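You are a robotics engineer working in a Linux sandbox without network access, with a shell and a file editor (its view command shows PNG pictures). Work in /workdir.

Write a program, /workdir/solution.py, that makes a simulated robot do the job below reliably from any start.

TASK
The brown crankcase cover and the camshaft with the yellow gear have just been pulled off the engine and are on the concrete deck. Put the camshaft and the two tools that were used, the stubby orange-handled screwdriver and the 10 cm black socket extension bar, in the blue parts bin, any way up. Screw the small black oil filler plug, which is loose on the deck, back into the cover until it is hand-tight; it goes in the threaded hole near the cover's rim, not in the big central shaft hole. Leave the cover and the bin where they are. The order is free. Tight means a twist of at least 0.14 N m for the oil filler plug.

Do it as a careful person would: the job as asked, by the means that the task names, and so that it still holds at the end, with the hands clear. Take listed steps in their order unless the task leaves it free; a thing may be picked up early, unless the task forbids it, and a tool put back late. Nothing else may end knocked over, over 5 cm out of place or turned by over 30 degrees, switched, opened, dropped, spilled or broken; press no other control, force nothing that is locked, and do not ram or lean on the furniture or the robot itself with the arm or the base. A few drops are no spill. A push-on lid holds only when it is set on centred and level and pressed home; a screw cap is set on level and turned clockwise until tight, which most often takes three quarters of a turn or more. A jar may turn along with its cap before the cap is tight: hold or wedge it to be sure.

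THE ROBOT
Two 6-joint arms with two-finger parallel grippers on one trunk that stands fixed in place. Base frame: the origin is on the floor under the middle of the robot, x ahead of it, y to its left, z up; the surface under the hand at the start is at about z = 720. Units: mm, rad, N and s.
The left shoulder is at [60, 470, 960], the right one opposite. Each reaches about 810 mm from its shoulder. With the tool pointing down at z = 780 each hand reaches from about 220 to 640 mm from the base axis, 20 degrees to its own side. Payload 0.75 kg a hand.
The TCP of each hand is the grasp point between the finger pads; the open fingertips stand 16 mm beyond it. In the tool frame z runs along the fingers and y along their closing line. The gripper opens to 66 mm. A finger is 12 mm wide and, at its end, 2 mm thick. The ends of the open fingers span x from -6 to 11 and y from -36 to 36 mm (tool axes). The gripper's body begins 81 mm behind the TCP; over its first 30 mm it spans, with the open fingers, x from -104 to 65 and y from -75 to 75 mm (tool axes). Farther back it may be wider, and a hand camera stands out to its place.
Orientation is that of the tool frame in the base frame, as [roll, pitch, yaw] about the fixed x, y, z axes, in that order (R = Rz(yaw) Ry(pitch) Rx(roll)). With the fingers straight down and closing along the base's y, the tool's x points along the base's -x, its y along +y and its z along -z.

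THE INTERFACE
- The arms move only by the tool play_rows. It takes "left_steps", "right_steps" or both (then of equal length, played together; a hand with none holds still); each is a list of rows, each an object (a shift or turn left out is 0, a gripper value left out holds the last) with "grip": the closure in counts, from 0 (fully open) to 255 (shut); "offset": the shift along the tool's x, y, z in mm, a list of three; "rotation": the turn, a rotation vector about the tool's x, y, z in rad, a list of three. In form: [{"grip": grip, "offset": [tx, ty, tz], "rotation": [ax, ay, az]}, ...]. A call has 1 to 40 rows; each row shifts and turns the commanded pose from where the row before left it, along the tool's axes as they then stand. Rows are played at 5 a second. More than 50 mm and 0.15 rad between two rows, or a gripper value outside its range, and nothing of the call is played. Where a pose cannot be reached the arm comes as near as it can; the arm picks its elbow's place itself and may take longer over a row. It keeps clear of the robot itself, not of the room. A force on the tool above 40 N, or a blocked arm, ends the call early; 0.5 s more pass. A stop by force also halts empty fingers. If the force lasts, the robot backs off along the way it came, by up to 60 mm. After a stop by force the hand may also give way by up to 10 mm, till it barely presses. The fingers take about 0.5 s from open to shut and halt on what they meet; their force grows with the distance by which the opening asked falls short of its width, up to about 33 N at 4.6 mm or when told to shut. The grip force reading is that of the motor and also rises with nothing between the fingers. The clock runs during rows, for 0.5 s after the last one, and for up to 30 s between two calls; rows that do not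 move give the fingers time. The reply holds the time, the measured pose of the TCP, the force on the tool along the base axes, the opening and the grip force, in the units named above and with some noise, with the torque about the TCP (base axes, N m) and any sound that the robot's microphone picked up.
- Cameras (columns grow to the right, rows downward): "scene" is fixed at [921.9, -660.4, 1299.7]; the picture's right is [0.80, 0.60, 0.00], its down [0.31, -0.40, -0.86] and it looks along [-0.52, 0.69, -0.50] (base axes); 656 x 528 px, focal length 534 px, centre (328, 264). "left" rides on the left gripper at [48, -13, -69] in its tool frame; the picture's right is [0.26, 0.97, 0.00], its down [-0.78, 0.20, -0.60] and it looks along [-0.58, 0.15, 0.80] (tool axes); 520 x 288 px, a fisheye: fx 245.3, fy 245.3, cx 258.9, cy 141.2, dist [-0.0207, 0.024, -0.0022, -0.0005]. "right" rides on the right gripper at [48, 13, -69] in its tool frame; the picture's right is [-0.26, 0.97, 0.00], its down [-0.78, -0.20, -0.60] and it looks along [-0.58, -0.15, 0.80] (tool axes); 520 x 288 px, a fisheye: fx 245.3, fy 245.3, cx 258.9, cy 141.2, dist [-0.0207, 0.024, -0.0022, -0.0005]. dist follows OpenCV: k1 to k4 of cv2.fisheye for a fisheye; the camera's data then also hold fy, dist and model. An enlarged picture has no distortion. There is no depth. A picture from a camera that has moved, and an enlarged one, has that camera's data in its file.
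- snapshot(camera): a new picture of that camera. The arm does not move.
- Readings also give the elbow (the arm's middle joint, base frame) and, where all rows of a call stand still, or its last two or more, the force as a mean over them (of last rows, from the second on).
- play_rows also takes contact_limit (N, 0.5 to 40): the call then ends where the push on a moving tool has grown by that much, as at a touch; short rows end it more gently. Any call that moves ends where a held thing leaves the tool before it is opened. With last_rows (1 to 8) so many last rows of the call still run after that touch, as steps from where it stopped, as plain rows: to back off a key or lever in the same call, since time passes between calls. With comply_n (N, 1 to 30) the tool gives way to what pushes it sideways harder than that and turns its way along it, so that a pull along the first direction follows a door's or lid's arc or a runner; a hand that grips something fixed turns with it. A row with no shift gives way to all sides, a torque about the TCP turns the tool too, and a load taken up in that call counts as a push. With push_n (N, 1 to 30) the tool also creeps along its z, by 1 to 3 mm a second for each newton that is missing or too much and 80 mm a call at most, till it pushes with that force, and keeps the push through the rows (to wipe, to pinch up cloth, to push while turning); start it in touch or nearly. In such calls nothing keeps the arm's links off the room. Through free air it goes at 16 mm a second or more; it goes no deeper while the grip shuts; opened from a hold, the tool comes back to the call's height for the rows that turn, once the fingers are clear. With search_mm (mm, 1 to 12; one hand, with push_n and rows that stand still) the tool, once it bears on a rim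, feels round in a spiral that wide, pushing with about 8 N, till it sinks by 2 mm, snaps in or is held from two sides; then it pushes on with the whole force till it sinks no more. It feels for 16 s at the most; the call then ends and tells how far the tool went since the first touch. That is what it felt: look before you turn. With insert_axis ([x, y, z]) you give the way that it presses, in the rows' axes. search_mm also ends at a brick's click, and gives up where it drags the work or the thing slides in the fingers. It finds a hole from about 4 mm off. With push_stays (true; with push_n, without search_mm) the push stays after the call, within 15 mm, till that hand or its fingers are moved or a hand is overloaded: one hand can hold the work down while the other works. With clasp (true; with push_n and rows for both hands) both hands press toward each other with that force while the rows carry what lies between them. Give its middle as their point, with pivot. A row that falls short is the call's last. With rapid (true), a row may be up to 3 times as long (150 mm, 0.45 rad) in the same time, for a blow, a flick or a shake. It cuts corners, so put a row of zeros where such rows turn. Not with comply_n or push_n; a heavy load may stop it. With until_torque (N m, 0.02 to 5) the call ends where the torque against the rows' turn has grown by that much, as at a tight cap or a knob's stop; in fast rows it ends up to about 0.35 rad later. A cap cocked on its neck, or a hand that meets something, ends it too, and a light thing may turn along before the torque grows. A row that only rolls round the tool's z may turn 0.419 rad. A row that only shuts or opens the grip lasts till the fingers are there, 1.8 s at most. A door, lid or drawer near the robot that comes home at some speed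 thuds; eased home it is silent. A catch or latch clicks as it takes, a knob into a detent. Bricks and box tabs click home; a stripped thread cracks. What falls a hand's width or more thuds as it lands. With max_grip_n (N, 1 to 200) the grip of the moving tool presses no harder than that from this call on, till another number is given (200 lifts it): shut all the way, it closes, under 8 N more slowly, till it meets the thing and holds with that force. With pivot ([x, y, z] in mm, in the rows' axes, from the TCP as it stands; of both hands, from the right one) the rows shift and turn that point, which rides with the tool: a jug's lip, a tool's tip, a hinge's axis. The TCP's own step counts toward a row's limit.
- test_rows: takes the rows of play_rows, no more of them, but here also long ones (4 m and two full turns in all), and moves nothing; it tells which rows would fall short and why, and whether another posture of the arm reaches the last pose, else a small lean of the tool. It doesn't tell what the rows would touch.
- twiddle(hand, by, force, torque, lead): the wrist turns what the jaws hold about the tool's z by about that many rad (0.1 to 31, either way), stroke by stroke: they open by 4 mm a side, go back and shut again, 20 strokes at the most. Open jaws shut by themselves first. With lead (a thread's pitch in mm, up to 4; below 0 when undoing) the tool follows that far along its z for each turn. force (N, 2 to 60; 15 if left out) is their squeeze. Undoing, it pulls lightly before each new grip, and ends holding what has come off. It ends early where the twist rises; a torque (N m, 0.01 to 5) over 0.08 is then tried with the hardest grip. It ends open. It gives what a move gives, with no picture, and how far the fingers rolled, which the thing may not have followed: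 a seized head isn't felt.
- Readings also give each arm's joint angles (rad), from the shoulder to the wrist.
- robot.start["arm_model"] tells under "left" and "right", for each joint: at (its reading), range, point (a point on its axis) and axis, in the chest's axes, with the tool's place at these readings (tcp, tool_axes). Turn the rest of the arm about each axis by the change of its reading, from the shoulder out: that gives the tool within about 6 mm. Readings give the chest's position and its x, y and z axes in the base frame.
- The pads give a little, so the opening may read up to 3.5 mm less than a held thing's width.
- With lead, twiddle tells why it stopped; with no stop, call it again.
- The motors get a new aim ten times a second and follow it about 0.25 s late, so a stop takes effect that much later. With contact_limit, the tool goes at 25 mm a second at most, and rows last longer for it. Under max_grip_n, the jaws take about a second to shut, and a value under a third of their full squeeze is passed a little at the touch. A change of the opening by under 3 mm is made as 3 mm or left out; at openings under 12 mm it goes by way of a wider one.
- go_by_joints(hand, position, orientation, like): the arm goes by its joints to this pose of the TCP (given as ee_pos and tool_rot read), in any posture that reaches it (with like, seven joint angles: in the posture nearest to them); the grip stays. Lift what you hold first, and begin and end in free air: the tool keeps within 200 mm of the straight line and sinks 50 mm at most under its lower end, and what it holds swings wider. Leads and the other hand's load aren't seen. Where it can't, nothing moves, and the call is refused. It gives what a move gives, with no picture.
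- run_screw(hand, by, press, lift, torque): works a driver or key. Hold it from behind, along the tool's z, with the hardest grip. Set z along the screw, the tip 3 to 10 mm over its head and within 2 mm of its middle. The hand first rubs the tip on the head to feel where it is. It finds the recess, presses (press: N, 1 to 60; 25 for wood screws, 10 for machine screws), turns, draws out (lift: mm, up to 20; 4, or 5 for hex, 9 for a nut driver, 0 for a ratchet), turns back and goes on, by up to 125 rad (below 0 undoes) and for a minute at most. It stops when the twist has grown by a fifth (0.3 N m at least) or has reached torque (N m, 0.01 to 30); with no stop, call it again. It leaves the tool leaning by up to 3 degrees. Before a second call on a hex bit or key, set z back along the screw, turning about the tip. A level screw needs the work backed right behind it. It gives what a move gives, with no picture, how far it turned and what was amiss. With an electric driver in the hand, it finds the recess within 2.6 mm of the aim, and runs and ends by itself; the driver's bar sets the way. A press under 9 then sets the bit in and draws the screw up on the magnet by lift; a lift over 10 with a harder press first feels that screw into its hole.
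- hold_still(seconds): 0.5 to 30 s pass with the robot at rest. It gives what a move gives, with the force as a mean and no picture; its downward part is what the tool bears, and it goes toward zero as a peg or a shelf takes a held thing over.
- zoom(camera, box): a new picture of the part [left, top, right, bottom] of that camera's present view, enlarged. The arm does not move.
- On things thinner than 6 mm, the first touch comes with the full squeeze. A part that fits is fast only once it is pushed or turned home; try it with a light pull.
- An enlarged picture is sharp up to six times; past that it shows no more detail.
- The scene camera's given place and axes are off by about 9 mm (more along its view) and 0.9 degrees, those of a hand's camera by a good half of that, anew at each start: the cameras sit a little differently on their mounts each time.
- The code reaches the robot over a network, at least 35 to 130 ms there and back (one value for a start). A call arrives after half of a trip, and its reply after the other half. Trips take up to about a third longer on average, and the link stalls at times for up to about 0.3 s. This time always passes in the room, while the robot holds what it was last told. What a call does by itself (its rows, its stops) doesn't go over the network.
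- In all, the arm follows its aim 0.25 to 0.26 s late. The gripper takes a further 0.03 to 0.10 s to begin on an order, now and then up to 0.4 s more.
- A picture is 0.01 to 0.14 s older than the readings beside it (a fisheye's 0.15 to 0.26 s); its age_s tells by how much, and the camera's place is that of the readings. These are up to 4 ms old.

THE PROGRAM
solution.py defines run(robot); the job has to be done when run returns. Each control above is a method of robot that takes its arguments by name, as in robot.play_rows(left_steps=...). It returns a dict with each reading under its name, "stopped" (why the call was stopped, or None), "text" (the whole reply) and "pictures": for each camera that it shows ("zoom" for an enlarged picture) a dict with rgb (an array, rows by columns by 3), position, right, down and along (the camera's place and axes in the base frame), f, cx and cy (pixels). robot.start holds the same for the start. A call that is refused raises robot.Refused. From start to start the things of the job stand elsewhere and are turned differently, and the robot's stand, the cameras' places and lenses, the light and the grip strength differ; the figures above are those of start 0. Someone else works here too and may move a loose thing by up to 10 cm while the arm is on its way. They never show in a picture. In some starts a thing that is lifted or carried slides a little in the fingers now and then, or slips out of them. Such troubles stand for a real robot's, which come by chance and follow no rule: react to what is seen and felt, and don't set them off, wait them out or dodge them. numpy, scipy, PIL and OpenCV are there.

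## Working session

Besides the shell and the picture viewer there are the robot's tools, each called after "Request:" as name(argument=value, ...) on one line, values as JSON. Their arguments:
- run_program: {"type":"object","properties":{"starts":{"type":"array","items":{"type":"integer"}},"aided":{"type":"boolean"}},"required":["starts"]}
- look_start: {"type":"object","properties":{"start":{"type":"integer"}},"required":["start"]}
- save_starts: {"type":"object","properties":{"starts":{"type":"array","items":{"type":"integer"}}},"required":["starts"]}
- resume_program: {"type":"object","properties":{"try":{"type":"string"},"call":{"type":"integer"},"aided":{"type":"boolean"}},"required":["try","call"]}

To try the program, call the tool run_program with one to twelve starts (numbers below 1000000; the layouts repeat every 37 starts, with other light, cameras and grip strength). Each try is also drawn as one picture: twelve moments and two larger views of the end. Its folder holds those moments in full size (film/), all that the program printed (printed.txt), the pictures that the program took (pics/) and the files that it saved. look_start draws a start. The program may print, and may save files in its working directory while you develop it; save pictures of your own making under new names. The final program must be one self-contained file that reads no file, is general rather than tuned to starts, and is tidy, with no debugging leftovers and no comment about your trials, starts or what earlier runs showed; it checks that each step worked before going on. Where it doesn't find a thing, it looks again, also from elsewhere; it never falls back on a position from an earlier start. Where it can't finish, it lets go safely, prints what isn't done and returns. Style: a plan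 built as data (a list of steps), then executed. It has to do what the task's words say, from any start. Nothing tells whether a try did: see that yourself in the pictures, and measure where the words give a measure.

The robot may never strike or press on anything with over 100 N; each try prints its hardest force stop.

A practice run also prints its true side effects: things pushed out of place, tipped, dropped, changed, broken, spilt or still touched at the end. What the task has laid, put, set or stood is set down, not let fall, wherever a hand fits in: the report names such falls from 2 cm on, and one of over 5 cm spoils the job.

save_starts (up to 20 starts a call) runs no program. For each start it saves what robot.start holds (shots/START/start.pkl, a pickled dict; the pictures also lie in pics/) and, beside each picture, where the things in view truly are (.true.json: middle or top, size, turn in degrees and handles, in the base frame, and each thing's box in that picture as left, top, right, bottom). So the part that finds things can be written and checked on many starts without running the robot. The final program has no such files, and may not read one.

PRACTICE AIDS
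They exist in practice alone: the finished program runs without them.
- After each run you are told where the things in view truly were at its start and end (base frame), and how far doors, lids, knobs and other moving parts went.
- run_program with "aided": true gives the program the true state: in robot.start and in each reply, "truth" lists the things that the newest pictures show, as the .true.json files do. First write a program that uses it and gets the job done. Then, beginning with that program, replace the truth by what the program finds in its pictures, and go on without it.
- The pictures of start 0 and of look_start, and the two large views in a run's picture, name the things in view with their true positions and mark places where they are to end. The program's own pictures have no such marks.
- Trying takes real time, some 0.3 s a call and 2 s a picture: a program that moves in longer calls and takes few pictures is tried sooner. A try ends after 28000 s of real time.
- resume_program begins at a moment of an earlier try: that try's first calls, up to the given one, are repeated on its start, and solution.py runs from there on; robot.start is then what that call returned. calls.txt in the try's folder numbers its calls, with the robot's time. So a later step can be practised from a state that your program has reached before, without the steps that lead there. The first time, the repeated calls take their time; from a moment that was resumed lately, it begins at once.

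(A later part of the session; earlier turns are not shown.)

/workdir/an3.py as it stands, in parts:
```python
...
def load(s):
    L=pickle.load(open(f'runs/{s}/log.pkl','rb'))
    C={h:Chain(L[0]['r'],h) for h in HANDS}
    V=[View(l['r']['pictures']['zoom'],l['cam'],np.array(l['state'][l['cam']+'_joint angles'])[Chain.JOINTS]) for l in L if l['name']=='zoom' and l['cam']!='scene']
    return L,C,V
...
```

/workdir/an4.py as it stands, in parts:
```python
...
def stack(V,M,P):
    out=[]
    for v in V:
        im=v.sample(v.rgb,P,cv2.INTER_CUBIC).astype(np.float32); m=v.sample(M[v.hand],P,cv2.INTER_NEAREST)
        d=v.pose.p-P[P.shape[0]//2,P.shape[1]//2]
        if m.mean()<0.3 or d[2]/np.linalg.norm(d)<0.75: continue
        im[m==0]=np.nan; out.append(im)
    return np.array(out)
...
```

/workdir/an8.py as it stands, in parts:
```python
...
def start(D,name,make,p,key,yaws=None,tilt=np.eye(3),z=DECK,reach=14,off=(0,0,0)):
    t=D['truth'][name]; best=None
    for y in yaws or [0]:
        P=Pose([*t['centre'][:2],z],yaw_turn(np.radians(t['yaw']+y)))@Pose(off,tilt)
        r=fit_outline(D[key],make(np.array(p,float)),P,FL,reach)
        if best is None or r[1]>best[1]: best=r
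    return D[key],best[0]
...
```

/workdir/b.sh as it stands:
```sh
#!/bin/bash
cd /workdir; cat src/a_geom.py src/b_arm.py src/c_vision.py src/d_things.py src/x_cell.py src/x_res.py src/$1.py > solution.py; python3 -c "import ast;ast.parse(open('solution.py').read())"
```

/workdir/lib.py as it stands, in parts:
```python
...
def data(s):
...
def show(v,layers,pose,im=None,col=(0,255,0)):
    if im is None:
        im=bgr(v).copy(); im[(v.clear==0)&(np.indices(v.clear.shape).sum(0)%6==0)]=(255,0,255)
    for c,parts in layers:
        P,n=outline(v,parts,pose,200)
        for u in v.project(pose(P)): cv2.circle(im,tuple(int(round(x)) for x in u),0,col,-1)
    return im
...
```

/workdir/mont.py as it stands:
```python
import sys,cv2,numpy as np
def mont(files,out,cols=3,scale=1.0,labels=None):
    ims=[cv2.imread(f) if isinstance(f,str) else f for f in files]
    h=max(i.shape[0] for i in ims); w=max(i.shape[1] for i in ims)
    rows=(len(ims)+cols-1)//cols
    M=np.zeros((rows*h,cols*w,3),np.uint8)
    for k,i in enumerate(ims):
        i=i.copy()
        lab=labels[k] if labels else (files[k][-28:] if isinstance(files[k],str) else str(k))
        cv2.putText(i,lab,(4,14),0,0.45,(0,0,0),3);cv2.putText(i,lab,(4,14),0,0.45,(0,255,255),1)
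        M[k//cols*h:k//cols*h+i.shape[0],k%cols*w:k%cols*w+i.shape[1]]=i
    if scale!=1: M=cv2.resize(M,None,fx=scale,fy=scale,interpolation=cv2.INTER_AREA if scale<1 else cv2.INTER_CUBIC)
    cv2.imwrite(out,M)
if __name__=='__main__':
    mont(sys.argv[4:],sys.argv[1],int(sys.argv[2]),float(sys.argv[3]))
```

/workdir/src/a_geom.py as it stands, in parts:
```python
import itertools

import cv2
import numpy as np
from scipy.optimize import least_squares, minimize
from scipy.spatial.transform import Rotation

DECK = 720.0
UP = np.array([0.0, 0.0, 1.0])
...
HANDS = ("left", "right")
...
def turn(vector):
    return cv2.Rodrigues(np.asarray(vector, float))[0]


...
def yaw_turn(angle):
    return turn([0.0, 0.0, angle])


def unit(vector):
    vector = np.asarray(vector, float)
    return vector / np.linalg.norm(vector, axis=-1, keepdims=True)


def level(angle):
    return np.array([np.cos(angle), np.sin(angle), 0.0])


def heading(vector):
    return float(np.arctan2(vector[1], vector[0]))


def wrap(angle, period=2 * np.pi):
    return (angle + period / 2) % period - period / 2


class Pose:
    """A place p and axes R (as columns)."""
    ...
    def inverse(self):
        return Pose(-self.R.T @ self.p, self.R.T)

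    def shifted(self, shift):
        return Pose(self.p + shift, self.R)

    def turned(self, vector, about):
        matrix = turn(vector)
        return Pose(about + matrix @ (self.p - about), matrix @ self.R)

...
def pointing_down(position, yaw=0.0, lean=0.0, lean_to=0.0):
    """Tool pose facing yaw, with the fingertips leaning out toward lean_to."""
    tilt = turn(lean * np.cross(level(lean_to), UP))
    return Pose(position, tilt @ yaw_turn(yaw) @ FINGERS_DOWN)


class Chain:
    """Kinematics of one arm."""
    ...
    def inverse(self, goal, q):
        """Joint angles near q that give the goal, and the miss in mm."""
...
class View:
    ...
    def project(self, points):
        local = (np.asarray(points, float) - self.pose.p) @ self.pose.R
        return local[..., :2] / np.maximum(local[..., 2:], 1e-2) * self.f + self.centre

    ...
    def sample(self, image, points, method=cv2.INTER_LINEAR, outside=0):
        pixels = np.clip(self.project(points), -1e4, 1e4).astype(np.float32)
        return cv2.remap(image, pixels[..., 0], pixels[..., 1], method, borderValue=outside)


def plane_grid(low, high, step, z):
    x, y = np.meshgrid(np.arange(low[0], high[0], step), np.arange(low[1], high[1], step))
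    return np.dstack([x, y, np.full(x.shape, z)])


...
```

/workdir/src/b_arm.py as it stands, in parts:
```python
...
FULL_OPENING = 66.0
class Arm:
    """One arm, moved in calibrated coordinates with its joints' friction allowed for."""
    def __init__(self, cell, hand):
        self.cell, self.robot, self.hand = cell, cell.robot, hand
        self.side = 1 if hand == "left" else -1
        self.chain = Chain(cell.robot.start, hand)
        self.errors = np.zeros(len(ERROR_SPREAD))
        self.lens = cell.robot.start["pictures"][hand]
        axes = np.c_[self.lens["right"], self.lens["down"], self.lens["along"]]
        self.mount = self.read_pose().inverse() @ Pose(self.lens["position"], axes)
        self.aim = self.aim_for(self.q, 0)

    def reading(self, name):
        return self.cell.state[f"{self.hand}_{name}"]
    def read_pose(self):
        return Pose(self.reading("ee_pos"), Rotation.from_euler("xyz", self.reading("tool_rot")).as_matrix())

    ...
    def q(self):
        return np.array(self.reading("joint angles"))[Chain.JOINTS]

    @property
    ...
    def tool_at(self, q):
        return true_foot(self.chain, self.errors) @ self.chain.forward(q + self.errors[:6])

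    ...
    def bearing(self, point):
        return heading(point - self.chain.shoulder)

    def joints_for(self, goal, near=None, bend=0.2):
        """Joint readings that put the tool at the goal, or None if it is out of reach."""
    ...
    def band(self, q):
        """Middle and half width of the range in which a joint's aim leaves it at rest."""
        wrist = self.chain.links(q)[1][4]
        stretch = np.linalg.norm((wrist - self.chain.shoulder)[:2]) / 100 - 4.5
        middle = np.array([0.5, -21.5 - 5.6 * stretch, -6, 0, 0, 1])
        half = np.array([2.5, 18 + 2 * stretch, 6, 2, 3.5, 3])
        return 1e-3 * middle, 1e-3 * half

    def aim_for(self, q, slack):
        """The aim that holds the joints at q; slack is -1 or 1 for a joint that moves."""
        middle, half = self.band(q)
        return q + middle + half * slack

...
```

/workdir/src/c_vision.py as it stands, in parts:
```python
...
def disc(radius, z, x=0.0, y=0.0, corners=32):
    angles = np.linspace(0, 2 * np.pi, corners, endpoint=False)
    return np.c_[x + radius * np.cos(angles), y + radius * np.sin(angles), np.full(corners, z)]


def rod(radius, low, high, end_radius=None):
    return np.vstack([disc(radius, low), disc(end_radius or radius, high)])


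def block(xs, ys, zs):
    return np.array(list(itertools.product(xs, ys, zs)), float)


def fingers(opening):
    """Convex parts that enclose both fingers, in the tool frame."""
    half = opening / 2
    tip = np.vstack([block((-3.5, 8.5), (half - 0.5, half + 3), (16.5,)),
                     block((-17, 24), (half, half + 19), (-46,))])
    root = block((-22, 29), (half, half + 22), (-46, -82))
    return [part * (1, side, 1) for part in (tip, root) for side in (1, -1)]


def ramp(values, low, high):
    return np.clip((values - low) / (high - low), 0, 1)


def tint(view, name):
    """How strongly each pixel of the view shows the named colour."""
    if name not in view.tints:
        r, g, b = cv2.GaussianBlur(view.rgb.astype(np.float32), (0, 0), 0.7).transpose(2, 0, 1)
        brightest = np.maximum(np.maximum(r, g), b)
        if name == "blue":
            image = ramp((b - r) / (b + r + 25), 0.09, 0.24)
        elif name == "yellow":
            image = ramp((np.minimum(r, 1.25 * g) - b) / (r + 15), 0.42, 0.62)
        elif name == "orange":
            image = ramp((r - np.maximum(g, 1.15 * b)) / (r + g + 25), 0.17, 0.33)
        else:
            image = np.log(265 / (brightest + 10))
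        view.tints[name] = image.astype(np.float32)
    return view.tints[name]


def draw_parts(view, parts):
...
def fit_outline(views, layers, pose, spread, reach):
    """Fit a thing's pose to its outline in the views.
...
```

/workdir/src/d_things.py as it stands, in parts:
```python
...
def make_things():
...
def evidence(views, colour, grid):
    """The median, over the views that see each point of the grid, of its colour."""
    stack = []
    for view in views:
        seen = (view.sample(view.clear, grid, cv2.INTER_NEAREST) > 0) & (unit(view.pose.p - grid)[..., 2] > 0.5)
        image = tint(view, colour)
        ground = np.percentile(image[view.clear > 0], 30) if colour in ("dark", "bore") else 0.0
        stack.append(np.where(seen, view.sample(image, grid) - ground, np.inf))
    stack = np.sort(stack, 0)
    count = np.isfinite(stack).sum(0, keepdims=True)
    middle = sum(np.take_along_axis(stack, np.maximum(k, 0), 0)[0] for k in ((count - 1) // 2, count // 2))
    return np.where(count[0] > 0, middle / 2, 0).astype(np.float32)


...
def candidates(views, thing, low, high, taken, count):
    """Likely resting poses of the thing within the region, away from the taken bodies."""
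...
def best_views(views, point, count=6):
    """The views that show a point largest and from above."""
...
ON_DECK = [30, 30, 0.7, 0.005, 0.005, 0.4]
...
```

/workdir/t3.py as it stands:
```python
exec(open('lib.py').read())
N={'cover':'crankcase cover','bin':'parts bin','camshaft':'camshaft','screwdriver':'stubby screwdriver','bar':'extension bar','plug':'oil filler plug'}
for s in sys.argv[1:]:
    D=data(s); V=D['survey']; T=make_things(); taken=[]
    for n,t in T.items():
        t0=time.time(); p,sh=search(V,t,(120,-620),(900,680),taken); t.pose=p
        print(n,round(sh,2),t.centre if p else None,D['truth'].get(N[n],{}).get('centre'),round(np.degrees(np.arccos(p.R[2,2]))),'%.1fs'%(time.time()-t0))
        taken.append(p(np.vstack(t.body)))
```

View /workdir/v/a.png

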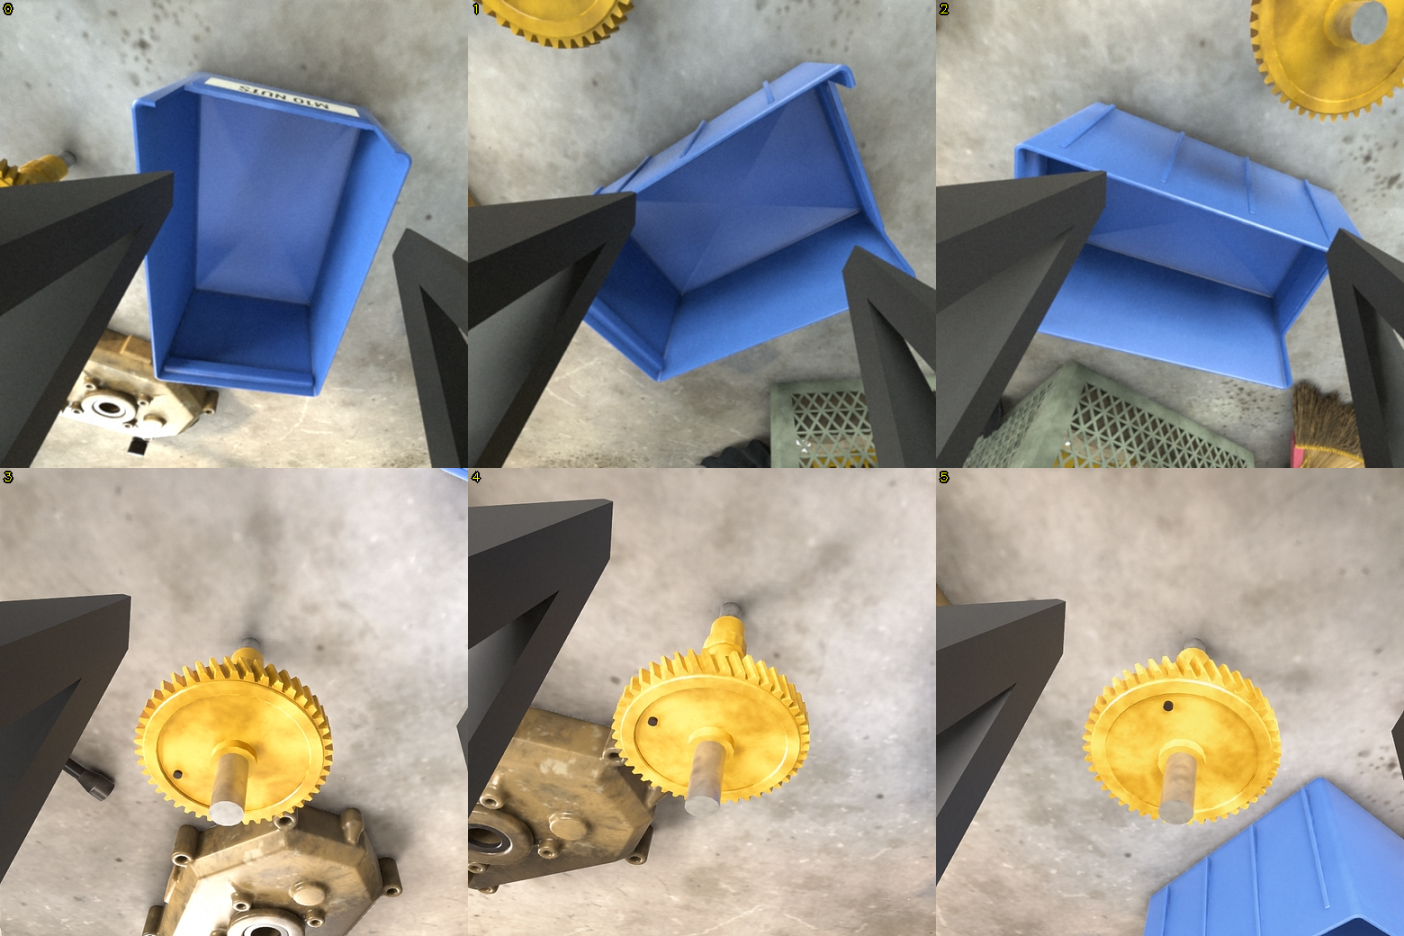

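```bash
cd /workdir && python3 - <<'E'
s=open('src/c_vision.py').read()
a=s.index('def fingers(opening):'); b=s.index('def ramp(')
s=s[:a]+'''def fingers(opening):
    """Convex parts that enclose both fingers, in the tool frame."""
    half = opening / 2
    tip = np.vstack([block((-3.5, 8.5), (half - 0.3, half + 2.5), (16,)),
                     block((-15, 21), (half, half + 25), (-30,))])
    root = np.vstack([tip[4:], block((-24, 30), (half, half + 29), (-46, -72))])
    return [part * (1, side, 1) for part in (tip, root) for side in (1, -1)]


'''+s[b:]
s=s.replace('''            image = np.log(265 / (brightest + 10))
''','''            image = 1.5 * (1 - brightest / np.percentile(brightest[view.clear > 0], 70))
''')
open('src/c_vision.py','w').write(s)
s=open('src/d_things.py').read()
s=s.replace('''        image = tint(view, colour)
        ground = np.percentile(image[view.clear > 0], 30) if colour in ("dark", "bore") else 0.0
        stack.append(np.where(seen, view.sample(image, grid) - ground, np.inf))
''','''        stack.append(np.where(seen, view.sample(tint(view, colour), grid), np.inf))
''')
open('src/d_things.py','w').write(s)
E
cat > t10.py <<'E'
exec(open('lib.py').read())
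D=data('006_start2'); T=make_things(); t=T['bar']; V=D['survey']; c=np.array(D['truth']['extension bar']['centre']); ims=[]
for pose in candidates(V,t,c[:2]-130,c[:2]+130,(),3):
    for flip in (0,np.pi):
        W=best_views(V,pose.p); p,sh=fit_outline(W,t.layers,pose.turned([0,0,flip],pose(t.middle)),ON_DECK,8); print(p.p,sh)
    ims.append(show(W[0],t.layers,p))
D=data('007_start2'); v=D['held'][0]; a=D['arms']['right']; tool=a.tool_at(v.q); v.clear=1-cv2.dilate(draw_parts(v,[tool(p) for p in fingers(5.9)]),np.ones((5,5)))
for d in ([0,0,0],[2,0,0],[0,0,3],[-2,0,-2]):
    p,sh=fit_outline([v],T['plug'].layers,tool@Pose(np.add([.3,.2,35.8],d),np.diag([-1,1,-1])),[3,3,3,.05,.05,.05],4); print((tool.inverse()@p).p,sh)
ims.append(show(v,T['plug'].layers,p))
mont(ims,'v/a.png',4,.9)
E
python3 t10.py; python3 t3.py 006_start2 006_start12
```

```text
[141.8  -6.3 726.6] 0.14893617021276595
[141.8 -15.  726.5] 0.19631901840490798
[141.7  12.9 726.3] 0.23452768729641693
[142.1   4.9 726.5] 0.19863013698630136
[141.4 -33.1 726.1] 0.1206896551724138
[142.5 -34.7 726.2] 0.15458937198067632
[ 0.1 -0.1 35. ] 1.0
[ 0.3 -0.1 34.8] 1.0
[-0.3 -0.2 36.4] 1.0
[ 0.1 -0.1 34.4] 1.0
cover 0.88 [461.8 -42.5 748.4] [469.0, -31.0, 748.0] 0 6.4s
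bin 0.74 [570.2 379.8 782.4] [573.0, 378.0, 782.0] 0 1.5s
camshaft 0.83 [387.  206.2 793.5] [390.0, 205.0, 793.0] 0 2.4s
screwdriver 0.85 [345.1 399.3 732.5] [348.0, 397.0, 734.0] 90 2.0s
bar 0.86 [265.6  79.8 727. ] [272.0, 77.0, 729.0] 87 1.6s
plug 0.99 [ 548.3 -187.9  738.3] [550.0, -190.0, 738.0] 0 3.0s
cover 0.92 [ 540.6 -132.   748.7] [551.0, -139.0, 748.0] 0 6.1s
bin 0.88 [606.4 204.9 783.1] [605.0, 201.0, 782.0] 1 1.4s
camshaft 0.86 [425.9 168.9 791.5] [424.0, 166.0, 793.0] 1 2.5s
screwdriver 0.79 [305.5 288.2 732.4] [304.0, 287.0, 734.0] 91 2.2s
bar 0.9 [305.4  -1.1 725.7] [307.0, -2.0, 729.0] 87 1.6s
plug 0.99 [ 602.9 -286.4  738.7] [600.0, -290.0, 738.0] 0 3.0s
```

View /workdir/v/a.png

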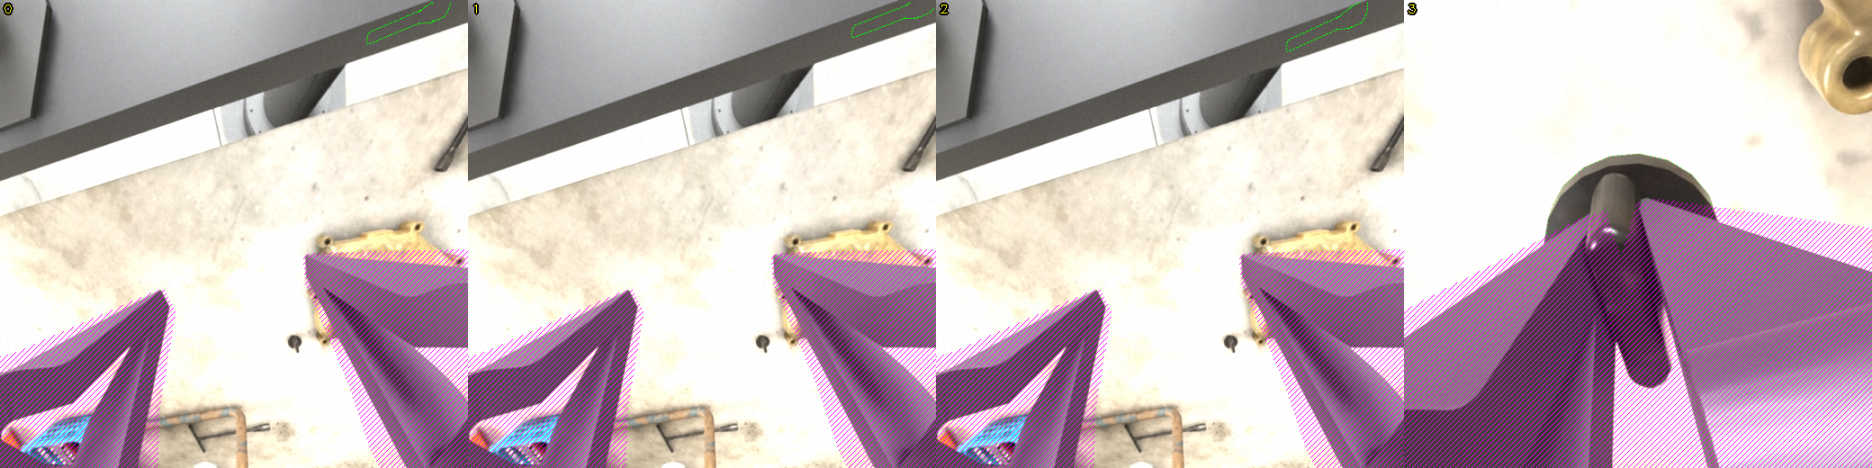

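```bash
cd /workdir && python3 - <<'E'
s=open('src/a_geom.py').read()
s=s.replace("from scipy.optimize import least_squares, minimize\n","from scipy.spatial import ConvexHull\n").replace("import itertools\n","import functools\nimport itertools\nfrom collections import namedtuple\n")
s=s.replace('''def level(angle):''','''def cross(a, b):
    return np.array([a[1] * b[2] - a[2] * b[1], a[2] * b[0] - a[0] * b[2], a[0] * b[1] - a[1] * b[0]])


def level(angle):''').replace("np.cross(level(lean_to), UP)","cross(level(lean_to), UP)")
open('src/a_geom.py','w').write(s)
s=open('src/c_vision.py').read()
s=s.replace("(half, half + 25), (-30,)","(half, half + 23), (-30,)")
open('src/c_vision.py','w').write(s)
E
cat > src/d_things.py <<'E'


# ---------------------------------------------------------------- things

BIN_FLOOR, BIN_RIM = 4.0, 125.0
BOSS_TOP = 56.0
THREAD_START, THREAD_END = BOSS_TOP - 8.3, BOSS_TOP - 11.8
FLANGE_TOP, TAB_TOP, TAB_THICKNESS = 16.7, 36.6, 5.8

# Where a thing is taken: the stretch of its axis, its width there, how far the closing line
# may be turned about the axis, and the height over the ground that the fingertips keep.
Hold = namedtuple("Hold", "stretch width spin tips")


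class Thing:
    """A thing's looks (coloured convex parts), its body and the ways it rests and is held."""

    def __init__(self, name, layers, body, rests=((0, 0),), turns=24, trust=0.6, standing=None, lying=None):
        self.name, self.layers, self.body, self.turns, self.trust = name, layers, body, turns, trust
        self.standing, self.lying = standing, lying
        self.corners = np.vstack(body)
        self.middle = (self.corners.min(0) + self.corners.max(0)) / 2
        self.radius = np.linalg.norm(self.corners - self.middle, axis=1).max()
        self.rests = [self.set_down(turn([0.0, tilt, 0.0]) @ yaw_turn(roll), np.zeros(3))
                      for tilt, roll in np.radians(rests)]
        self.pose = None

    def set_down(self, axes, spot):
        """The pose with these axes that has the middle over the spot and touches its height."""
        return Pose(spot - np.r_[axes[:2] @ self.middle, (self.corners @ axes[2]).min()], axes)

    @property
    def centre(self):
        return self.pose(self.middle)

    @property
    def upright(self):
        return self.pose.R[2, 2] > 0.9

    @property
    def hold(self):
        return self.standing if self.upright else self.lying


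def bin_wall(xs, ys, top):
    flare = 1 + 0.04 * top / BIN_RIM
    return np.vstack([block(xs, ys, (0,)), block(xs, ys, (top,)) * (flare, flare, 1)])


def make_things():
    plug = [rod(8.9, 0, 11.8), rod(14.1, 11.8, FLANGE_TOP), block((-12.7, 12.7), (-2.7, 2.7), (FLANGE_TOP, 36.4))]
    bar = [rod(4.8, -32.4, 23.5), rod(4.8, 23.5, 37.8, 8.2), rod(8.2, 37.8, 50)]
    handle, cap = rod(13.7, -25, 25), rod(13.7, -47, -25)
    gear, shaft = rod(43, 103.5, 112.5), rod(9.7, 21, 103.5)
    tub = [bin_wall((-71, 71), (-112, 112), 70), bin_wall((-71, 71), (108, 112), BIN_RIM)]
    tub += [bin_wall(xs, (-112, 112), BIN_RIM) for xs in ((-71, -66), (66, 71))]
    walls = [block((-78, 78), (-122, -109), (0, 71)), block((-78, 78), (98, 122), (0, BIN_RIM))]
    walls += [block((side * x, side * 80), ys, (0, BIN_RIM))
              for side in (1, -1) for x, ys in ((68, (-122, 122)), (56, (-122, -108)))]
    bolts = [(-43.5, -34.3), (90.5, -118), (198, -41.5), (55, 124), (-6.8, 56)]
    rim = np.array([(-54, -40), (90, -130), (158, -101), (210, -44), (178, 58), (53, 136), (-17, 62)])
    shell = np.vstack([np.c_[rim, np.full(len(rim), z)] for z in (0, 45)])
    things = [
        Thing("cover", [("bore", [disc(9, 54.6)]), ("dark", [disc(20, 51, 75)]),
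                        ("bore", [disc(4.3, 30.6, x, y, 12) for x, y in bolts])],
              [shell, rod(14.5, 0, BOSS_TOP), rod(36, 0, 53) + (75, 0, 0)], turns=120, trust=0.55),
        Thing("bin", [("blue", tub)], walls, turns=48, trust=0.5),
        Thing("camshaft", [("yellow", [gear, shaft])], [gear, shaft, rod(7, 0, 147)], [(0, 0), (71, 0)],
              trust=0.5, standing=Hold((133, 136), 14, 1.6, 122), lying=Hold((55, 75), 19.4, 0.3, 16)),
        Thing("screwdriver", [("orange", [handle]), ("dark", [cap])], [handle, cap, rod(3, 25, 60)],
              [(90, 0)], lying=Hold((-28, 12), 27.4, 0.6, 2.5)),
        Thing("bar", [("dark", bar)], bar + [rod(4, -48, -32.4)], [(87.5, 0)], turns=48,
              lying=Hold((-14, 12), 9.6, 0.25, 1.0)),
        Thing("plug", [("dark", plug)], plug, [(0, 0), (66, 0), (66, 90), (96, 0), (118, 90)], trust=0.7,
              standing=Hold((28, 29), TAB_THICKNESS, 0.0, FLANGE_TOP + 3), lying=Hold((14, 15), 28.2, 0.2, 2.5))]
    return {thing.name: thing for thing in things}


# ---------------------------------------------------------------- finding things

CELL = 2.0
CONTRAST = {"blue": 0.6, "yellow": 0.6, "orange": 0.6, "dark": 0.8, "bore": 0.5}
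ON_DECK = [30, 30, 0.7, 0.005, 0.005, 0.4]


def evidence(views, colour, grid):
    """The median, over the views that see each point of the grid, of its colour."""
    stack = []
    for view in views:
        steep = unit(view.pose.p - grid)[..., 2] > 0.5
        seen = steep & (view.sample(view.clear, grid, cv2.INTER_NEAREST) > 0)
        stack.append(np.where(seen, view.sample(tint(view, colour), grid), np.inf))
    stack = np.sort(stack, 0)
    count = np.isfinite(stack).sum(0, keepdims=True)
    middle = sum(np.take_along_axis(stack, np.maximum(k, 0), 0)[0] for k in ((count - 1) // 2, count // 2))
    return np.where(count[0] > 0, middle / 2, 0).astype(np.float32)


def contrast_kernel(parts, pose):
    """Weights that take the mean over the parts' footprint less the mean round it."""
    half = int(max(np.abs(pose(part)[:, :2]).max() for part in parts) / CELL) + 8
    inside = np.zeros((2 * half + 1,) * 2, np.uint8)
    for part in parts:
        corners = cv2.convexHull((16 * (pose(part)[:, :2] / CELL + half)).round().astype(np.int32))
        cv2.fillConvexPoly(inside, corners, 1, shift=4)
    away = cv2.distanceTransform(1 - inside, cv2.DIST_L2, 3)
    around = (away > 1) & (away < 5)
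    return (inside / inside.sum() - around / around.sum()).astype(np.float32)


def candidates(views, thing, rest, low, high, taken, count):
    """Likely poses of the thing in this rest within the region, away from the taken bodies."""
    border = int(thing.radius / CELL) + 6
    low, high = low - border * CELL, high + border * CELL
    grids = [plane_grid(low, high, CELL, DECK + rest(parts[0])[:, 2].mean()) for _, parts in thing.layers]
    maps = [evidence(views, colour, grid) / CONTRAST[colour] for (colour, _), grid in zip(thing.layers, grids)]
    poses = [Pose([0, 0, 0], yaw_turn(2 * np.pi * k / thing.turns)) @ rest for k in range(thing.turns)]
    scores = []
    for pose in poses:
        each = [cv2.filter2D(image, -1, contrast_kernel(parts, pose)) for image, (_, parts) in zip(maps, thing.layers)]
        scores.append(np.min(each, 0) + 0.3 * np.mean(each, 0))
    best, which = np.pad(np.max(scores, 0)[border:-border, border:-border], border), np.argmax(scores, 0)
    for body in taken:
        cv2.fillConvexPoly(best, cv2.convexHull(((body[:, :2] - low) / CELL).round().astype(np.int32)), 0)
    for _ in range(count):
        row, column = np.unravel_index(np.argmax(best), best.shape)
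        if best[row, column] > 0.15:
            yield poses[which[row, column]].shifted([*grids[0][row, column, :2], DECK])
            cv2.circle(best, (int(column), int(row)), 15, 0, -1)


def best_views(views, point, count=6):
    """The views that show a point largest and from above."""
    def worth(view):
        pixel, ray = view.project(point), view.pose.p - point
        shown = np.all((pixel > 10) & (pixel < len(view.rgb) - 10)) and view.clear[int(pixel[1]), int(pixel[0])]
        return shown * view.f * ray[2] / (ray @ ray)
    return [view for view in sorted(views, key=worth, reverse=True)[:count] if worth(view) > 0]


def search(views, thing, low, high, taken=(), count=4):
    """The pose of the thing that fits the views best, and the share of its outline found."""
    fits = [(None, 0.0)]
    for rest in thing.rests:
        for pose in candidates(views, thing, rest, np.array(low), np.array(high), taken, count):
            centre = pose(thing.middle)
            for flip in (0.0, np.pi):
                fits.append(fit_outline(best_views(views, centre), thing.layers, pose.turned([0, 0, flip], centre),
                                        ON_DECK, 4 + thing.radius / 14))
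    return max(fits, key=lambda fit: fit[1])
E
cat > src/e_space.py <<'E'


# ---------------------------------------------------------------- room to move

FINGER_END = 16.0
PAD_MIDDLE = 2.5
WRIST_BEHIND = 200.0
LEAST_ROOM = 4.0
HAND_BODY = [block((-21, 21), (-76, 76), (-72, -101)), block((20, 65), (-26, 26), (-70, -96)),
             np.array([(x, y, z) for x, z in ((-104, -95), (-113, -118), (-76, -138), (-68, -112)) for y in (-26, 26)]),
             block((-72, 20), (-24, 24), (-120, -136)), block((-36, 22), (-24, 24), (-100, -135)),
             rod(38, -130, -235)]

# Where a thing is to be set down: the spot, the half sizes of the area round it (in the spot's
# axes), the best place in it, whether it must stand, and the outline that it must stay within.
Site = namedtuple("Site", "spot half best upright outline", defaults=(False, None))
Move = namedtuple("Move", "score arm grasp place")


def skin(parts, step=10.0):
    """Points spread over the surfaces of convex parts."""
    points = []
    for part in parts:
        for corners in part[ConvexHull(part).simplices]:
            n = int(np.linalg.norm(corners - np.roll(corners, 1, 0), axis=1).max() / step) + 1
            points.append(np.array([(i, j, n - i - j) for i in range(n + 1) for j in range(n + 1 - i)]) @ corners / n)
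    points = np.vstack([part for part in parts if len(part) < 20] + points)
    return points[np.unique((points / step).round(), axis=0, return_index=True)[1]]


@functools.cache
def hand_skin(opening):
    return np.vstack([skin(fingers(opening), 8.0), skin(HAND_BODY)])


class Space:
    """The deck and the bodies on it, each reaching down to the deck."""

    def __init__(self, parts):
        self.solids = []
        for part in parts:
            column = np.vstack([part, part * (1, 1, 0) + (0, 0, DECK - 200)])
            faces = np.unique(ConvexHull(column).equations.round(4), axis=0)
            self.solids.append((faces, column.min(0), column.max(0)))

    def gaps(self, points, limit):
        gaps, low, high = np.full(len(points), limit), points.min(0) - limit, points.max(0) + limit
        for faces, first, last in self.solids:
            if (first < high).all() and (last > low).all():
                gaps = np.minimum(gaps, (faces[:, :3] @ points.T + faces[:, 3:]).max(0))
        return gaps

    def room(self, tool, opening, load=(), limit=14.0):
        """Least gap of the hand and its load (points in the tool frame); lower if crowded."""
        own = hand_skin(round(opening))
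        points = tool(np.vstack([own, np.reshape(load, (-1, 3))]))
        gaps = self.gaps(points, limit)
        height = points[:, 2] - DECK + 12
        height[:len(own)] -= 15 * (own[:, 2] < -15)
        gaps = np.minimum(gaps, height)
        return gaps.min() - 0.03 * np.maximum(LEAST_ROOM - gaps, 0).sum()


def strain(arm, tool, rise=0.0):
    """Cost of a pose and the way up from it: it grows steeply near the ends of the arm's reach."""
    wrist = tool.p - WRIST_BEHIND * tool.R[:, 2] - arm.shoulder
    reach = max(np.linalg.norm(wrist), np.linalg.norm(wrist + rise * UP))
    lean = np.arccos(np.clip(-tool.R[2, 2], -1, 1))
    roll = abs(wrap(heading(tool.R[:, 1]) - np.pi / 2 - heading(wrist)))
    return (0.08 * max(reach - 560, 0) + 2 * max(reach - 593, 0) + 0.1 * max(230 - reach, 0)
            + 6 * lean ** 2 + 30 * max(roll - 2.75, 0))


def optimise(score, ranges, count):
    """Good points within the ranges with their scores, best first."""
    low, high = np.transpose(ranges)
    random = np.random.default_rng(0)
    drawn = sorted(((score(x), tuple(x)) for x in random.uniform(low, high, (count, len(low)))), reverse=True)
    found = []
    for value, x in drawn[:8]:
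        for step in np.geomspace(0.25, 0.015, count // 5):
            change = step * (high - low) * random.normal(size=len(low)) * (random.random(len(low)) < 0.4)
            ahead = np.clip(x + change, low, high)
            value, x = max((value, x), (score(ahead), tuple(ahead)))
        found.append((value, x))
    return sorted(found, reverse=True) + drawn[8:40]


def grasp_pose(thing, station, spin, lean, flip):
    """Tool pose that closes across the thing's axis at a station, leaning about the closing line."""
    axis = thing.pose.R[:, 2]
    across = unit(thing.pose.R[:, 1] * (1, 1, 0) if thing.upright else cross(UP, axis))
    y = np.sign(flip) * turn(spin * axis) @ across
    z = turn(lean * np.sign(flip) * y) @ unit(y[2] * y - UP)
    axes = np.c_[cross(y, z), y, z]
    point, ground = thing.pose([0, 0, station]), thing.pose(thing.corners)[:, 2].min()
    slant = 5.5 * abs(axes[2, 0]) + (thing.hold.width / 2 + 5) * abs(y[2])
    beyond = min((point[2] - ground - thing.hold.tips - slant) / -z[2], FINGER_END)
    return Pose(point - axes @ (PAD_MIDDLE, 0, FINGER_END - beyond), axes), beyond


def landing_pose(thing, axes, site, x, y, yaw, roll, drop):
    """Pose of the thing, taken up with these axes, where it is let go."""
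    if site.upright or axes[2, 2] > 0.9:
        tilt = cross(axes[:, 2], UP)
        axes = turn(tilt / max(np.linalg.norm(tilt), 1e-9) * np.arccos(min(axes[2, 2], 1))) @ axes
        roll = drop = 0.0
    return thing.set_down(yaw_turn(yaw) @ axes @ yaw_turn(roll), site.spot([x, y, drop]))


def plan_move(arm, thing, site, others):
    """The best way for the arm to take the thing (unless it holds it) to the site, or None."""
    space = Space(others)
    at_grasp = Space(others + [thing.pose(part) for part in thing.body if np.ptp(part[:, 0]) > FULL_OPENING])
    hold, surface = thing.hold, skin(thing.body) if any(site.half) else np.zeros((0, 3))
    rise = BIN_RIM + 15 if site.half == BIN_AREA else 40.0

    def move(values):
        grasp, beyond = (thing.pose @ arm.held.inverse(), 9.0) if arm.load else grasp_pose(thing, *values[5:])
        held = grasp.inverse() @ thing.pose
        landing = landing_pose(thing, thing.pose.R, site, *values[:5])
        place = landing @ held.inverse()
        spot = landing(thing.middle)
        cost = strain(arm, place, rise) + 0.03 * np.linalg.norm(spot - site.spot(site.best) - (0, 0, spot[2] - site.spot.p[2]))
        cost += 0.4 * values[4]
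        rooms = [space.room(place, hold.width + 12, held(surface))]
        if site.outline is not None:
            cost += max(0, (site.outline @ [*spot[:2], 1]).max()) - 0.15 * space.gaps(landing(surface), 80.0).min()
        if not arm.load:
            rooms.append(at_grasp.room(grasp, hold.width + 18))
            cost += strain(arm, grasp, 40.0) + 3 * abs(values[6]) * (not thing.upright) + 2 * max(4 - beyond, 0)
            cost += 0.1 * abs(values[5] - np.mean(hold.stretch))
        return Move(min(rooms) + 0.3 * sum(rooms) - cost, arm, grasp, place), min(rooms)

    ranges = [(-site.half[0], site.half[0]), (-site.half[1], site.half[1]), (-3.3, 3.3), (-0.8, 0.8), (0, 18)]
    if not arm.load:
        ranges += [hold.stretch, (-hold.spin, hold.spin), (-0.9, 0.9), (-1, 1)]
    for _, values in optimise(lambda values: move(values)[0].score, ranges, 100 * len(ranges)):
        found, room = move(values)
        poses = [found.place, found.place.shifted(rise * UP)]
        poses += [] if arm.load else [found.grasp, found.grasp.shifted(40 * UP)]
        if room >= LEAST_ROOM and all(arm.joints_for(pose) is not None for pose in poses):
            return found
    return None


BIN_AREA = (45.0, 90.0)
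E
python3 - <<'E'
s=open('/workdir/src/b_arm.py').read()
s=s.replace('''        self.aim = self.aim_for(self.q, 0)

    def reading''','''        self.drift = np.zeros(6)
        self.aim = self.aim_for(self.q, 0)
        self.load = self.held = None

    def reading''')
s=s.replace('''        return np.array(self.reading("joint angles"))[Chain.JOINTS]
''','''        """Joint angles, refined by the tool's pose, which is read more finely."""
        return self.chain.inverse(self.read_pose(), np.array(self.reading("joint angles"))[Chain.JOINTS])[0]

    @property
    def shoulder(self):
        return self.chain.shoulder + self.errors[6:9]
''').replace("heading(point - self.chain.shoulder)","heading(point - self.shoulder)").replace("return 1e-3 * middle, 1e-3 * half","return 1e-3 * middle + self.drift, 1e-3 * half")
open('/workdir/src/b_arm.py','w').write(s)
E
cat > off.py <<'E'
exec(open('lib.py').read())
import json
def layout(s):
    st=pickle.load(open(f'shots/{s}/start.pkl','rb')); Tr={}
    for c in ['scene','left','right']:
        for t in json.load(open(f'shots/{s}/pics/000_{c}.true.json'))['things']:
            if 'centre' in t: Tr[t['name']]=t
    class R: start=st
    class C: robot=R; state=st
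    A={h:Arm(C,h) for h in HANDS}; T=make_things()
    F=lambda n:Pose([*Tr[n]['centre'][:2],720],yaw_turn(np.radians(Tr[n]['yaw'])))
    T['cover'].pose=F('crankcase cover')@Pose([-75.5,-38.4,0],yaw_turn(np.radians(32.2))); T['bin'].pose=F('parts bin'); T['camshaft'].pose=F('camshaft')
    T['screwdriver'].pose=F('stubby screwdriver')@T['screwdriver'].rests[0]; T['bar'].pose=F('extension bar')@Pose([0,0,0],yaw_turn(np.radians(-141.3)))@T['bar'].rests[0]
    T['plug'].pose=F('oil filler plug') if 'oil filler plug' in Tr else Pose([*(T['cover'].centre[:2]*(1,0)+(0,T['cover'].centre[1]-175)),720])
    return A,T
lean=lambda P:np.degrees(np.arccos(min(1,-P.R[2,2])))
def one(s):
    A,T=layout(s); o=f'{s:2d}'; t0=time.time()
    for n in('bar','screwdriver','camshaft','plug'):
        t=T[n]; others=[x.pose(p) for x in T.values() if x is not t for p in x.body]
        site=Site(T['cover'].pose.shifted(THREAD_START*UP),(0,0),(0,0,0),True) if n=='plug' else Site(T['bin'].pose.shifted(BIN_FLOOR*UP),BIN_AREA,(0,45,0) if n=='camshaft' else (0,-45,0))
        M=[m for m in(plan_move(a,t,site,others) for a in A.values() if max(np.linalg.norm((p-a.shoulder)[:2]) for p in(t.centre,site.spot.p))<790) if m]
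        if not M: o+=f' | {n[:3]} NONE'+' '*27; continue
        m=max(M,key=lambda m:m.score); held=m.grasp.inverse()@t.pose; t.pose=m.place@held; b=T['bin'].pose.inverse()(t.centre)
        sp=Space(others); r=sp.room(m.grasp,t.hold.width+18),sp.room(m.place,t.hold.width+12,held(skin(t.body)) if n!='plug' else ())
        o+=f' | {n[:3]} {m.arm.hand[0]} {m.score:3.0f} l{lean(m.grasp):2.0f}/{lean(m.place):2.0f} r{r[0]:2.0f}/{r[1]:2.0f}'+(f' ({b[0]:3.0f},{b[1]:3.0f},{t.pose(t.corners)[:,2].min()-724:2.0f})' if n!='plug' else '')
    return o+' %.0fs'%(time.time()-t0)
if __name__=='__main__':
    from multiprocessing import Pool
    for o in Pool().imap(one,[int(a) for a in sys.argv[1:]] or range(37)): print(o,flush=True)
E
nproc; OMP_NUM_THREADS=1 OPENBLAS_NUM_THREADS=1 timeout 560 python3 off.py
```

```text
2
 0 | bar NONE                            | scr NONE                            | cam l  10 l36/36 r14/14 (-11, 41, 0) | plu r  19 l 0/ 0 r14/11 8s
 1 | bar l  10 l 7/20 r13/10 ( -9,-26,11) | scr NONE                            | cam l  16 l11/11 r14/14 ( -1, 41, 0) | plu r  19 l10/10 r14/11 14s
 2 | bar l  14 l 7/ 7 r13/ 9 (  9,-35, 2) | scr l  14 l 6/ 4 r14/13 (  1, -2,11) | cam l  16 l 0/ 0 r14/14 (  0, 41, 0) | plu r  19 l 4/ 4 r14/11 15s
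 3 | bar l  15 l11/ 1 r12/11 ( -8,-56, 2) | scr l  15 l14/17 r14/14 (  1, 10, 8) | cam l  13 l13/13 r14/14 (  9,-30, 0) | plu r  18 l16/16 r14/11 14s
 4 | bar l  10 l12/ 8 r12/13 ( -5,-25,14) | scr l   6 l21/18 r13/ 9 ( -7,-70,12) | cam l  15 l14/14 r14/14 ( -9, 40, 0) | plu r  19 l 8/ 8 r14/11 11s
 5 | bar l  16 l11/ 3 r12/13 (  5,-52, 4) | scr l  16 l10/ 4 r14/12 (  3,-15, 4) | cam l  15 l19/19 r14/14 (  5, 34, 0) | plu r  18 l18/18 r14/11 11s
 6 | bar l  14 l10/15 r13/11 ( 10,-24, 0) | scr l  11 l12/28 r14/13 (  0,-59,14) | cam l  16 l13/13 r14/14 ( -1, 41, 0) | plu r  13 l30/30 r13/11 14s
 7 | bar l  16 l 3/ 3 r13/12 (  6,-51, 9) | scr l  17 l10/14 r14/14 (  1,  3, 3) | cam l  14 l21/21 r14/14 ( -5, 40, 0) | plu r  19 l10/10 r14/11 12s
 8 | bar NONE                            | scr NONE                            | cam l  10 l36/36 r14/14 (  2, 41, 0) | plu r  19 l 0/ 0 r14/11 6s
 9 | bar l  10 l14/ 6 r12/11 ( -7,-48, 9) | scr l   5 l 7/17 r14/ 5 ( 15,  2, 4) | cam l  12 l15/15 r14/14 ( -1,-76, 0) | plu r  19 l 8/ 8 r14/11 14s
10 | bar l   2 l11/18 r 8/ 5 ( 14,-40, 5) | scr NONE                            | cam l  10 l24/24 r14/14 (  1,-86, 0) | plu r  14 l34/34 r14/11 12s
11 | bar l  17 l 3/ 2 r13/13 ( -5,-48, 7) | scr l  11 l15/ 8 r14/ 9 ( -6, -5, 3) | cam l  14 l23/23 r14/14 (  7, 33, 0) | plu r  15 l32/32 r14/11 16s
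12 | bar l  15 l 8/ 7 r13/10 (  3,-56, 3) | scr l  10 l 8/14 r14/13 ( -1,-21,18) | cam l  12 l29/29 r14/14 ( 10, 22, 0) | plu r  19 l 4/ 4 r14/11 14s
13 | bar l   9 l 6/15 r13/ 9 ( 11,-38, 9) | scr l   1 l15/29 r14/ 4 (-12, 21, 5) | cam l  12 l19/19 r14/14 ( 10,-70, 0) | plu r  18 l14/14 r14/11 16s
14 | bar l   4 l 9/10 r13/ 5 ( -5,-38, 8) | scr l  -1 l18/22 r14/ 4 (-12, 10,12) | cam l  13 l26/26 r14/13 ( 11, 41, 0) | plu r  -2 l46/46 r14/11 16s
15 | bar NONE                            | scr NONE                            | cam l  13 l29/29 r14/14 ( 10, 42, 0) | plu r  18 l15/15 r14/11 7s
16 | bar l  11 l 2/15 r13/14 (  3,-39,14) | scr l   5 l 4/28 r13/10 ( -4, 23,15) | cam l  11 l20/20 r14/14 ( -5,-76, 0) | plu NONE                            16s
17 | bar NONE                            | scr NONE                            | cam r   7 l38/38 r14/14 (-11,-16, 0) | plu r  19 l 7/ 7 r14/11 7s
18 | bar NONE                            | scr NONE                            | cam l   9 l37/37 r14/14 (-12, 39, 0) | plu r  15 l31/31 r14/11 7s
19 | bar l   6 l14/14 r12/ 5 ( 13,-49, 0) | scr l   7 l12/16 r14/ 6 ( 12,-10, 0) | cam l  13 l28/28 r14/14 ( -4, 40, 0) | plu r  18 l14/14 r14/11 15s
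20 | bar l  16 l 7/ 9 r13/12 ( -9,-53, 5) | scr l  18 l 5/ 5 r14/14 (  0, -6, 4) | cam l  13 l18/18 r14/14 ( 10, 34, 0) | plu r  11 l37/37 r14/11 15s
21 | bar l  14 l 7/ 8 r13/10 (  9,-30, 4) | scr l   9 l 7/17 r14/12 (  2, 17,16) | cam l  12 l15/15 r14/14 ( 10,-55, 0) | plu r  19 l 7/ 7 r14/11 15s
22 | bar NONE                            | scr NONE                            | cam l  12 l34/34 r14/14 (  9, 42, 0) | plu r  15 l32/32 r14/11 8s
23 | bar NONE                            | scr NONE                            | cam l  11 l34/34 r14/14 ( 11, 41, 0) | plu r  13 l34/34 r14/11 7s
24 | bar NONE                            | scr NONE                            | cam l  13 l27/27 r14/14 ( -5, 41, 0) | plu r  16 l25/25 r14/11 7s
25 | bar l  12 l 7/11 r13/ 9 ( -8,-45, 0) | scr l   7 l15/22 r14/ 8 ( -7, -8, 5) | cam l  11 l17/17 r14/14 (  4,-81, 0) | plu r  19 l 4/ 4 r14/11 14s
26 | bar l  13 l 4/ 9 r13/13 ( -5,-45,13) | scr l   4 l16/30 r14/11 (  3, 31,17) | cam l  11 l19/19 r14/14 ( -7,-77, 0) | plu r  19 l 0/ 0 r14/11 12s
27 | bar l  11 l11/18 r13/11 (  8,-23, 2) | scr l   3 l19/32 r10/ 8 (  7,-50,11) | cam l  15 l20/20 r14/14 (  3, 41, 0) | plu r  19 l 0/ 0 r14/11 15s
28 | bar NONE                            | scr NONE                            | cam l   9 l36/36 r14/14 (-11, 39, 0) | plu r  14 l34/34 r14/11 7s
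29 | bar l  15 l 1/ 1 r13/10 (  9,-51, 1) | scr l  16 l 7/10 r14/14 (  0,  5,11) | cam l  14 l25/25 r14/13 ( -4, 42, 0) | plu NONE                            14s
30 | bar l   0 l17/18 r13/ 4 ( 15, -5, 9) | scr l  -0 l21/20 r14/ 7 ( -6,-44,12) | cam l  13 l28/28 r14/14 (-11, 40, 0) | plu r  19 l 0/ 0 r14/11 14s
31 | bar l  16 l 3/ 4 r13/10 (  6,-48, 0) | scr l  14 l 6/ 9 r14/14 (  0,  2, 3) | cam l  13 l 5/ 5 r14/14 ( -8,-73, 0) | plu r  12 l34/34 r14/11 15s
32 | bar l   2 l13/22 r11/ 9 (  7,-28,18) | scr NONE                            | cam l  13 l27/27 r14/14 (  8, 41, 0) | plu r  19 l 0/ 0 r14/11 12s
33 | bar l   9 l 2/12 r13/ 9 ( -3,-39, 7) | scr l   6 l11/18 r14/ 6 (-10,  8, 3) | cam l  11 l22/22 r14/14 (-10,-64, 0) | plu r  18 l12/12 r14/11 13s
34 | bar l   9 l13/13 r13/ 7 (  4,-46, 4) | scr l   6 l14/14 r14/ 5 ( -9,-11, 2) | cam l  11 l24/24 r14/14 ( -5,-73, 0) | plu r  19 l 0/ 0 r14/11 10s
35 | bar l  13 l 1/ 6 r13/12 (  7,-15, 7) | scr l   9 l18/25 r14/ 8 (  3,-69, 0) | cam l  14 l23/23 r14/14 ( 10, 35, 0) | plu r  18 l11/11 r14/11 14s
36 | bar l  -2 l13/14 r13/ 5 ( -5,-17, 5) | scr NONE                            | cam l  11 l34/34 r14/14 ( 11, 37, 0) | plu r  19 l 6/ 6 r14/11 9s
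```

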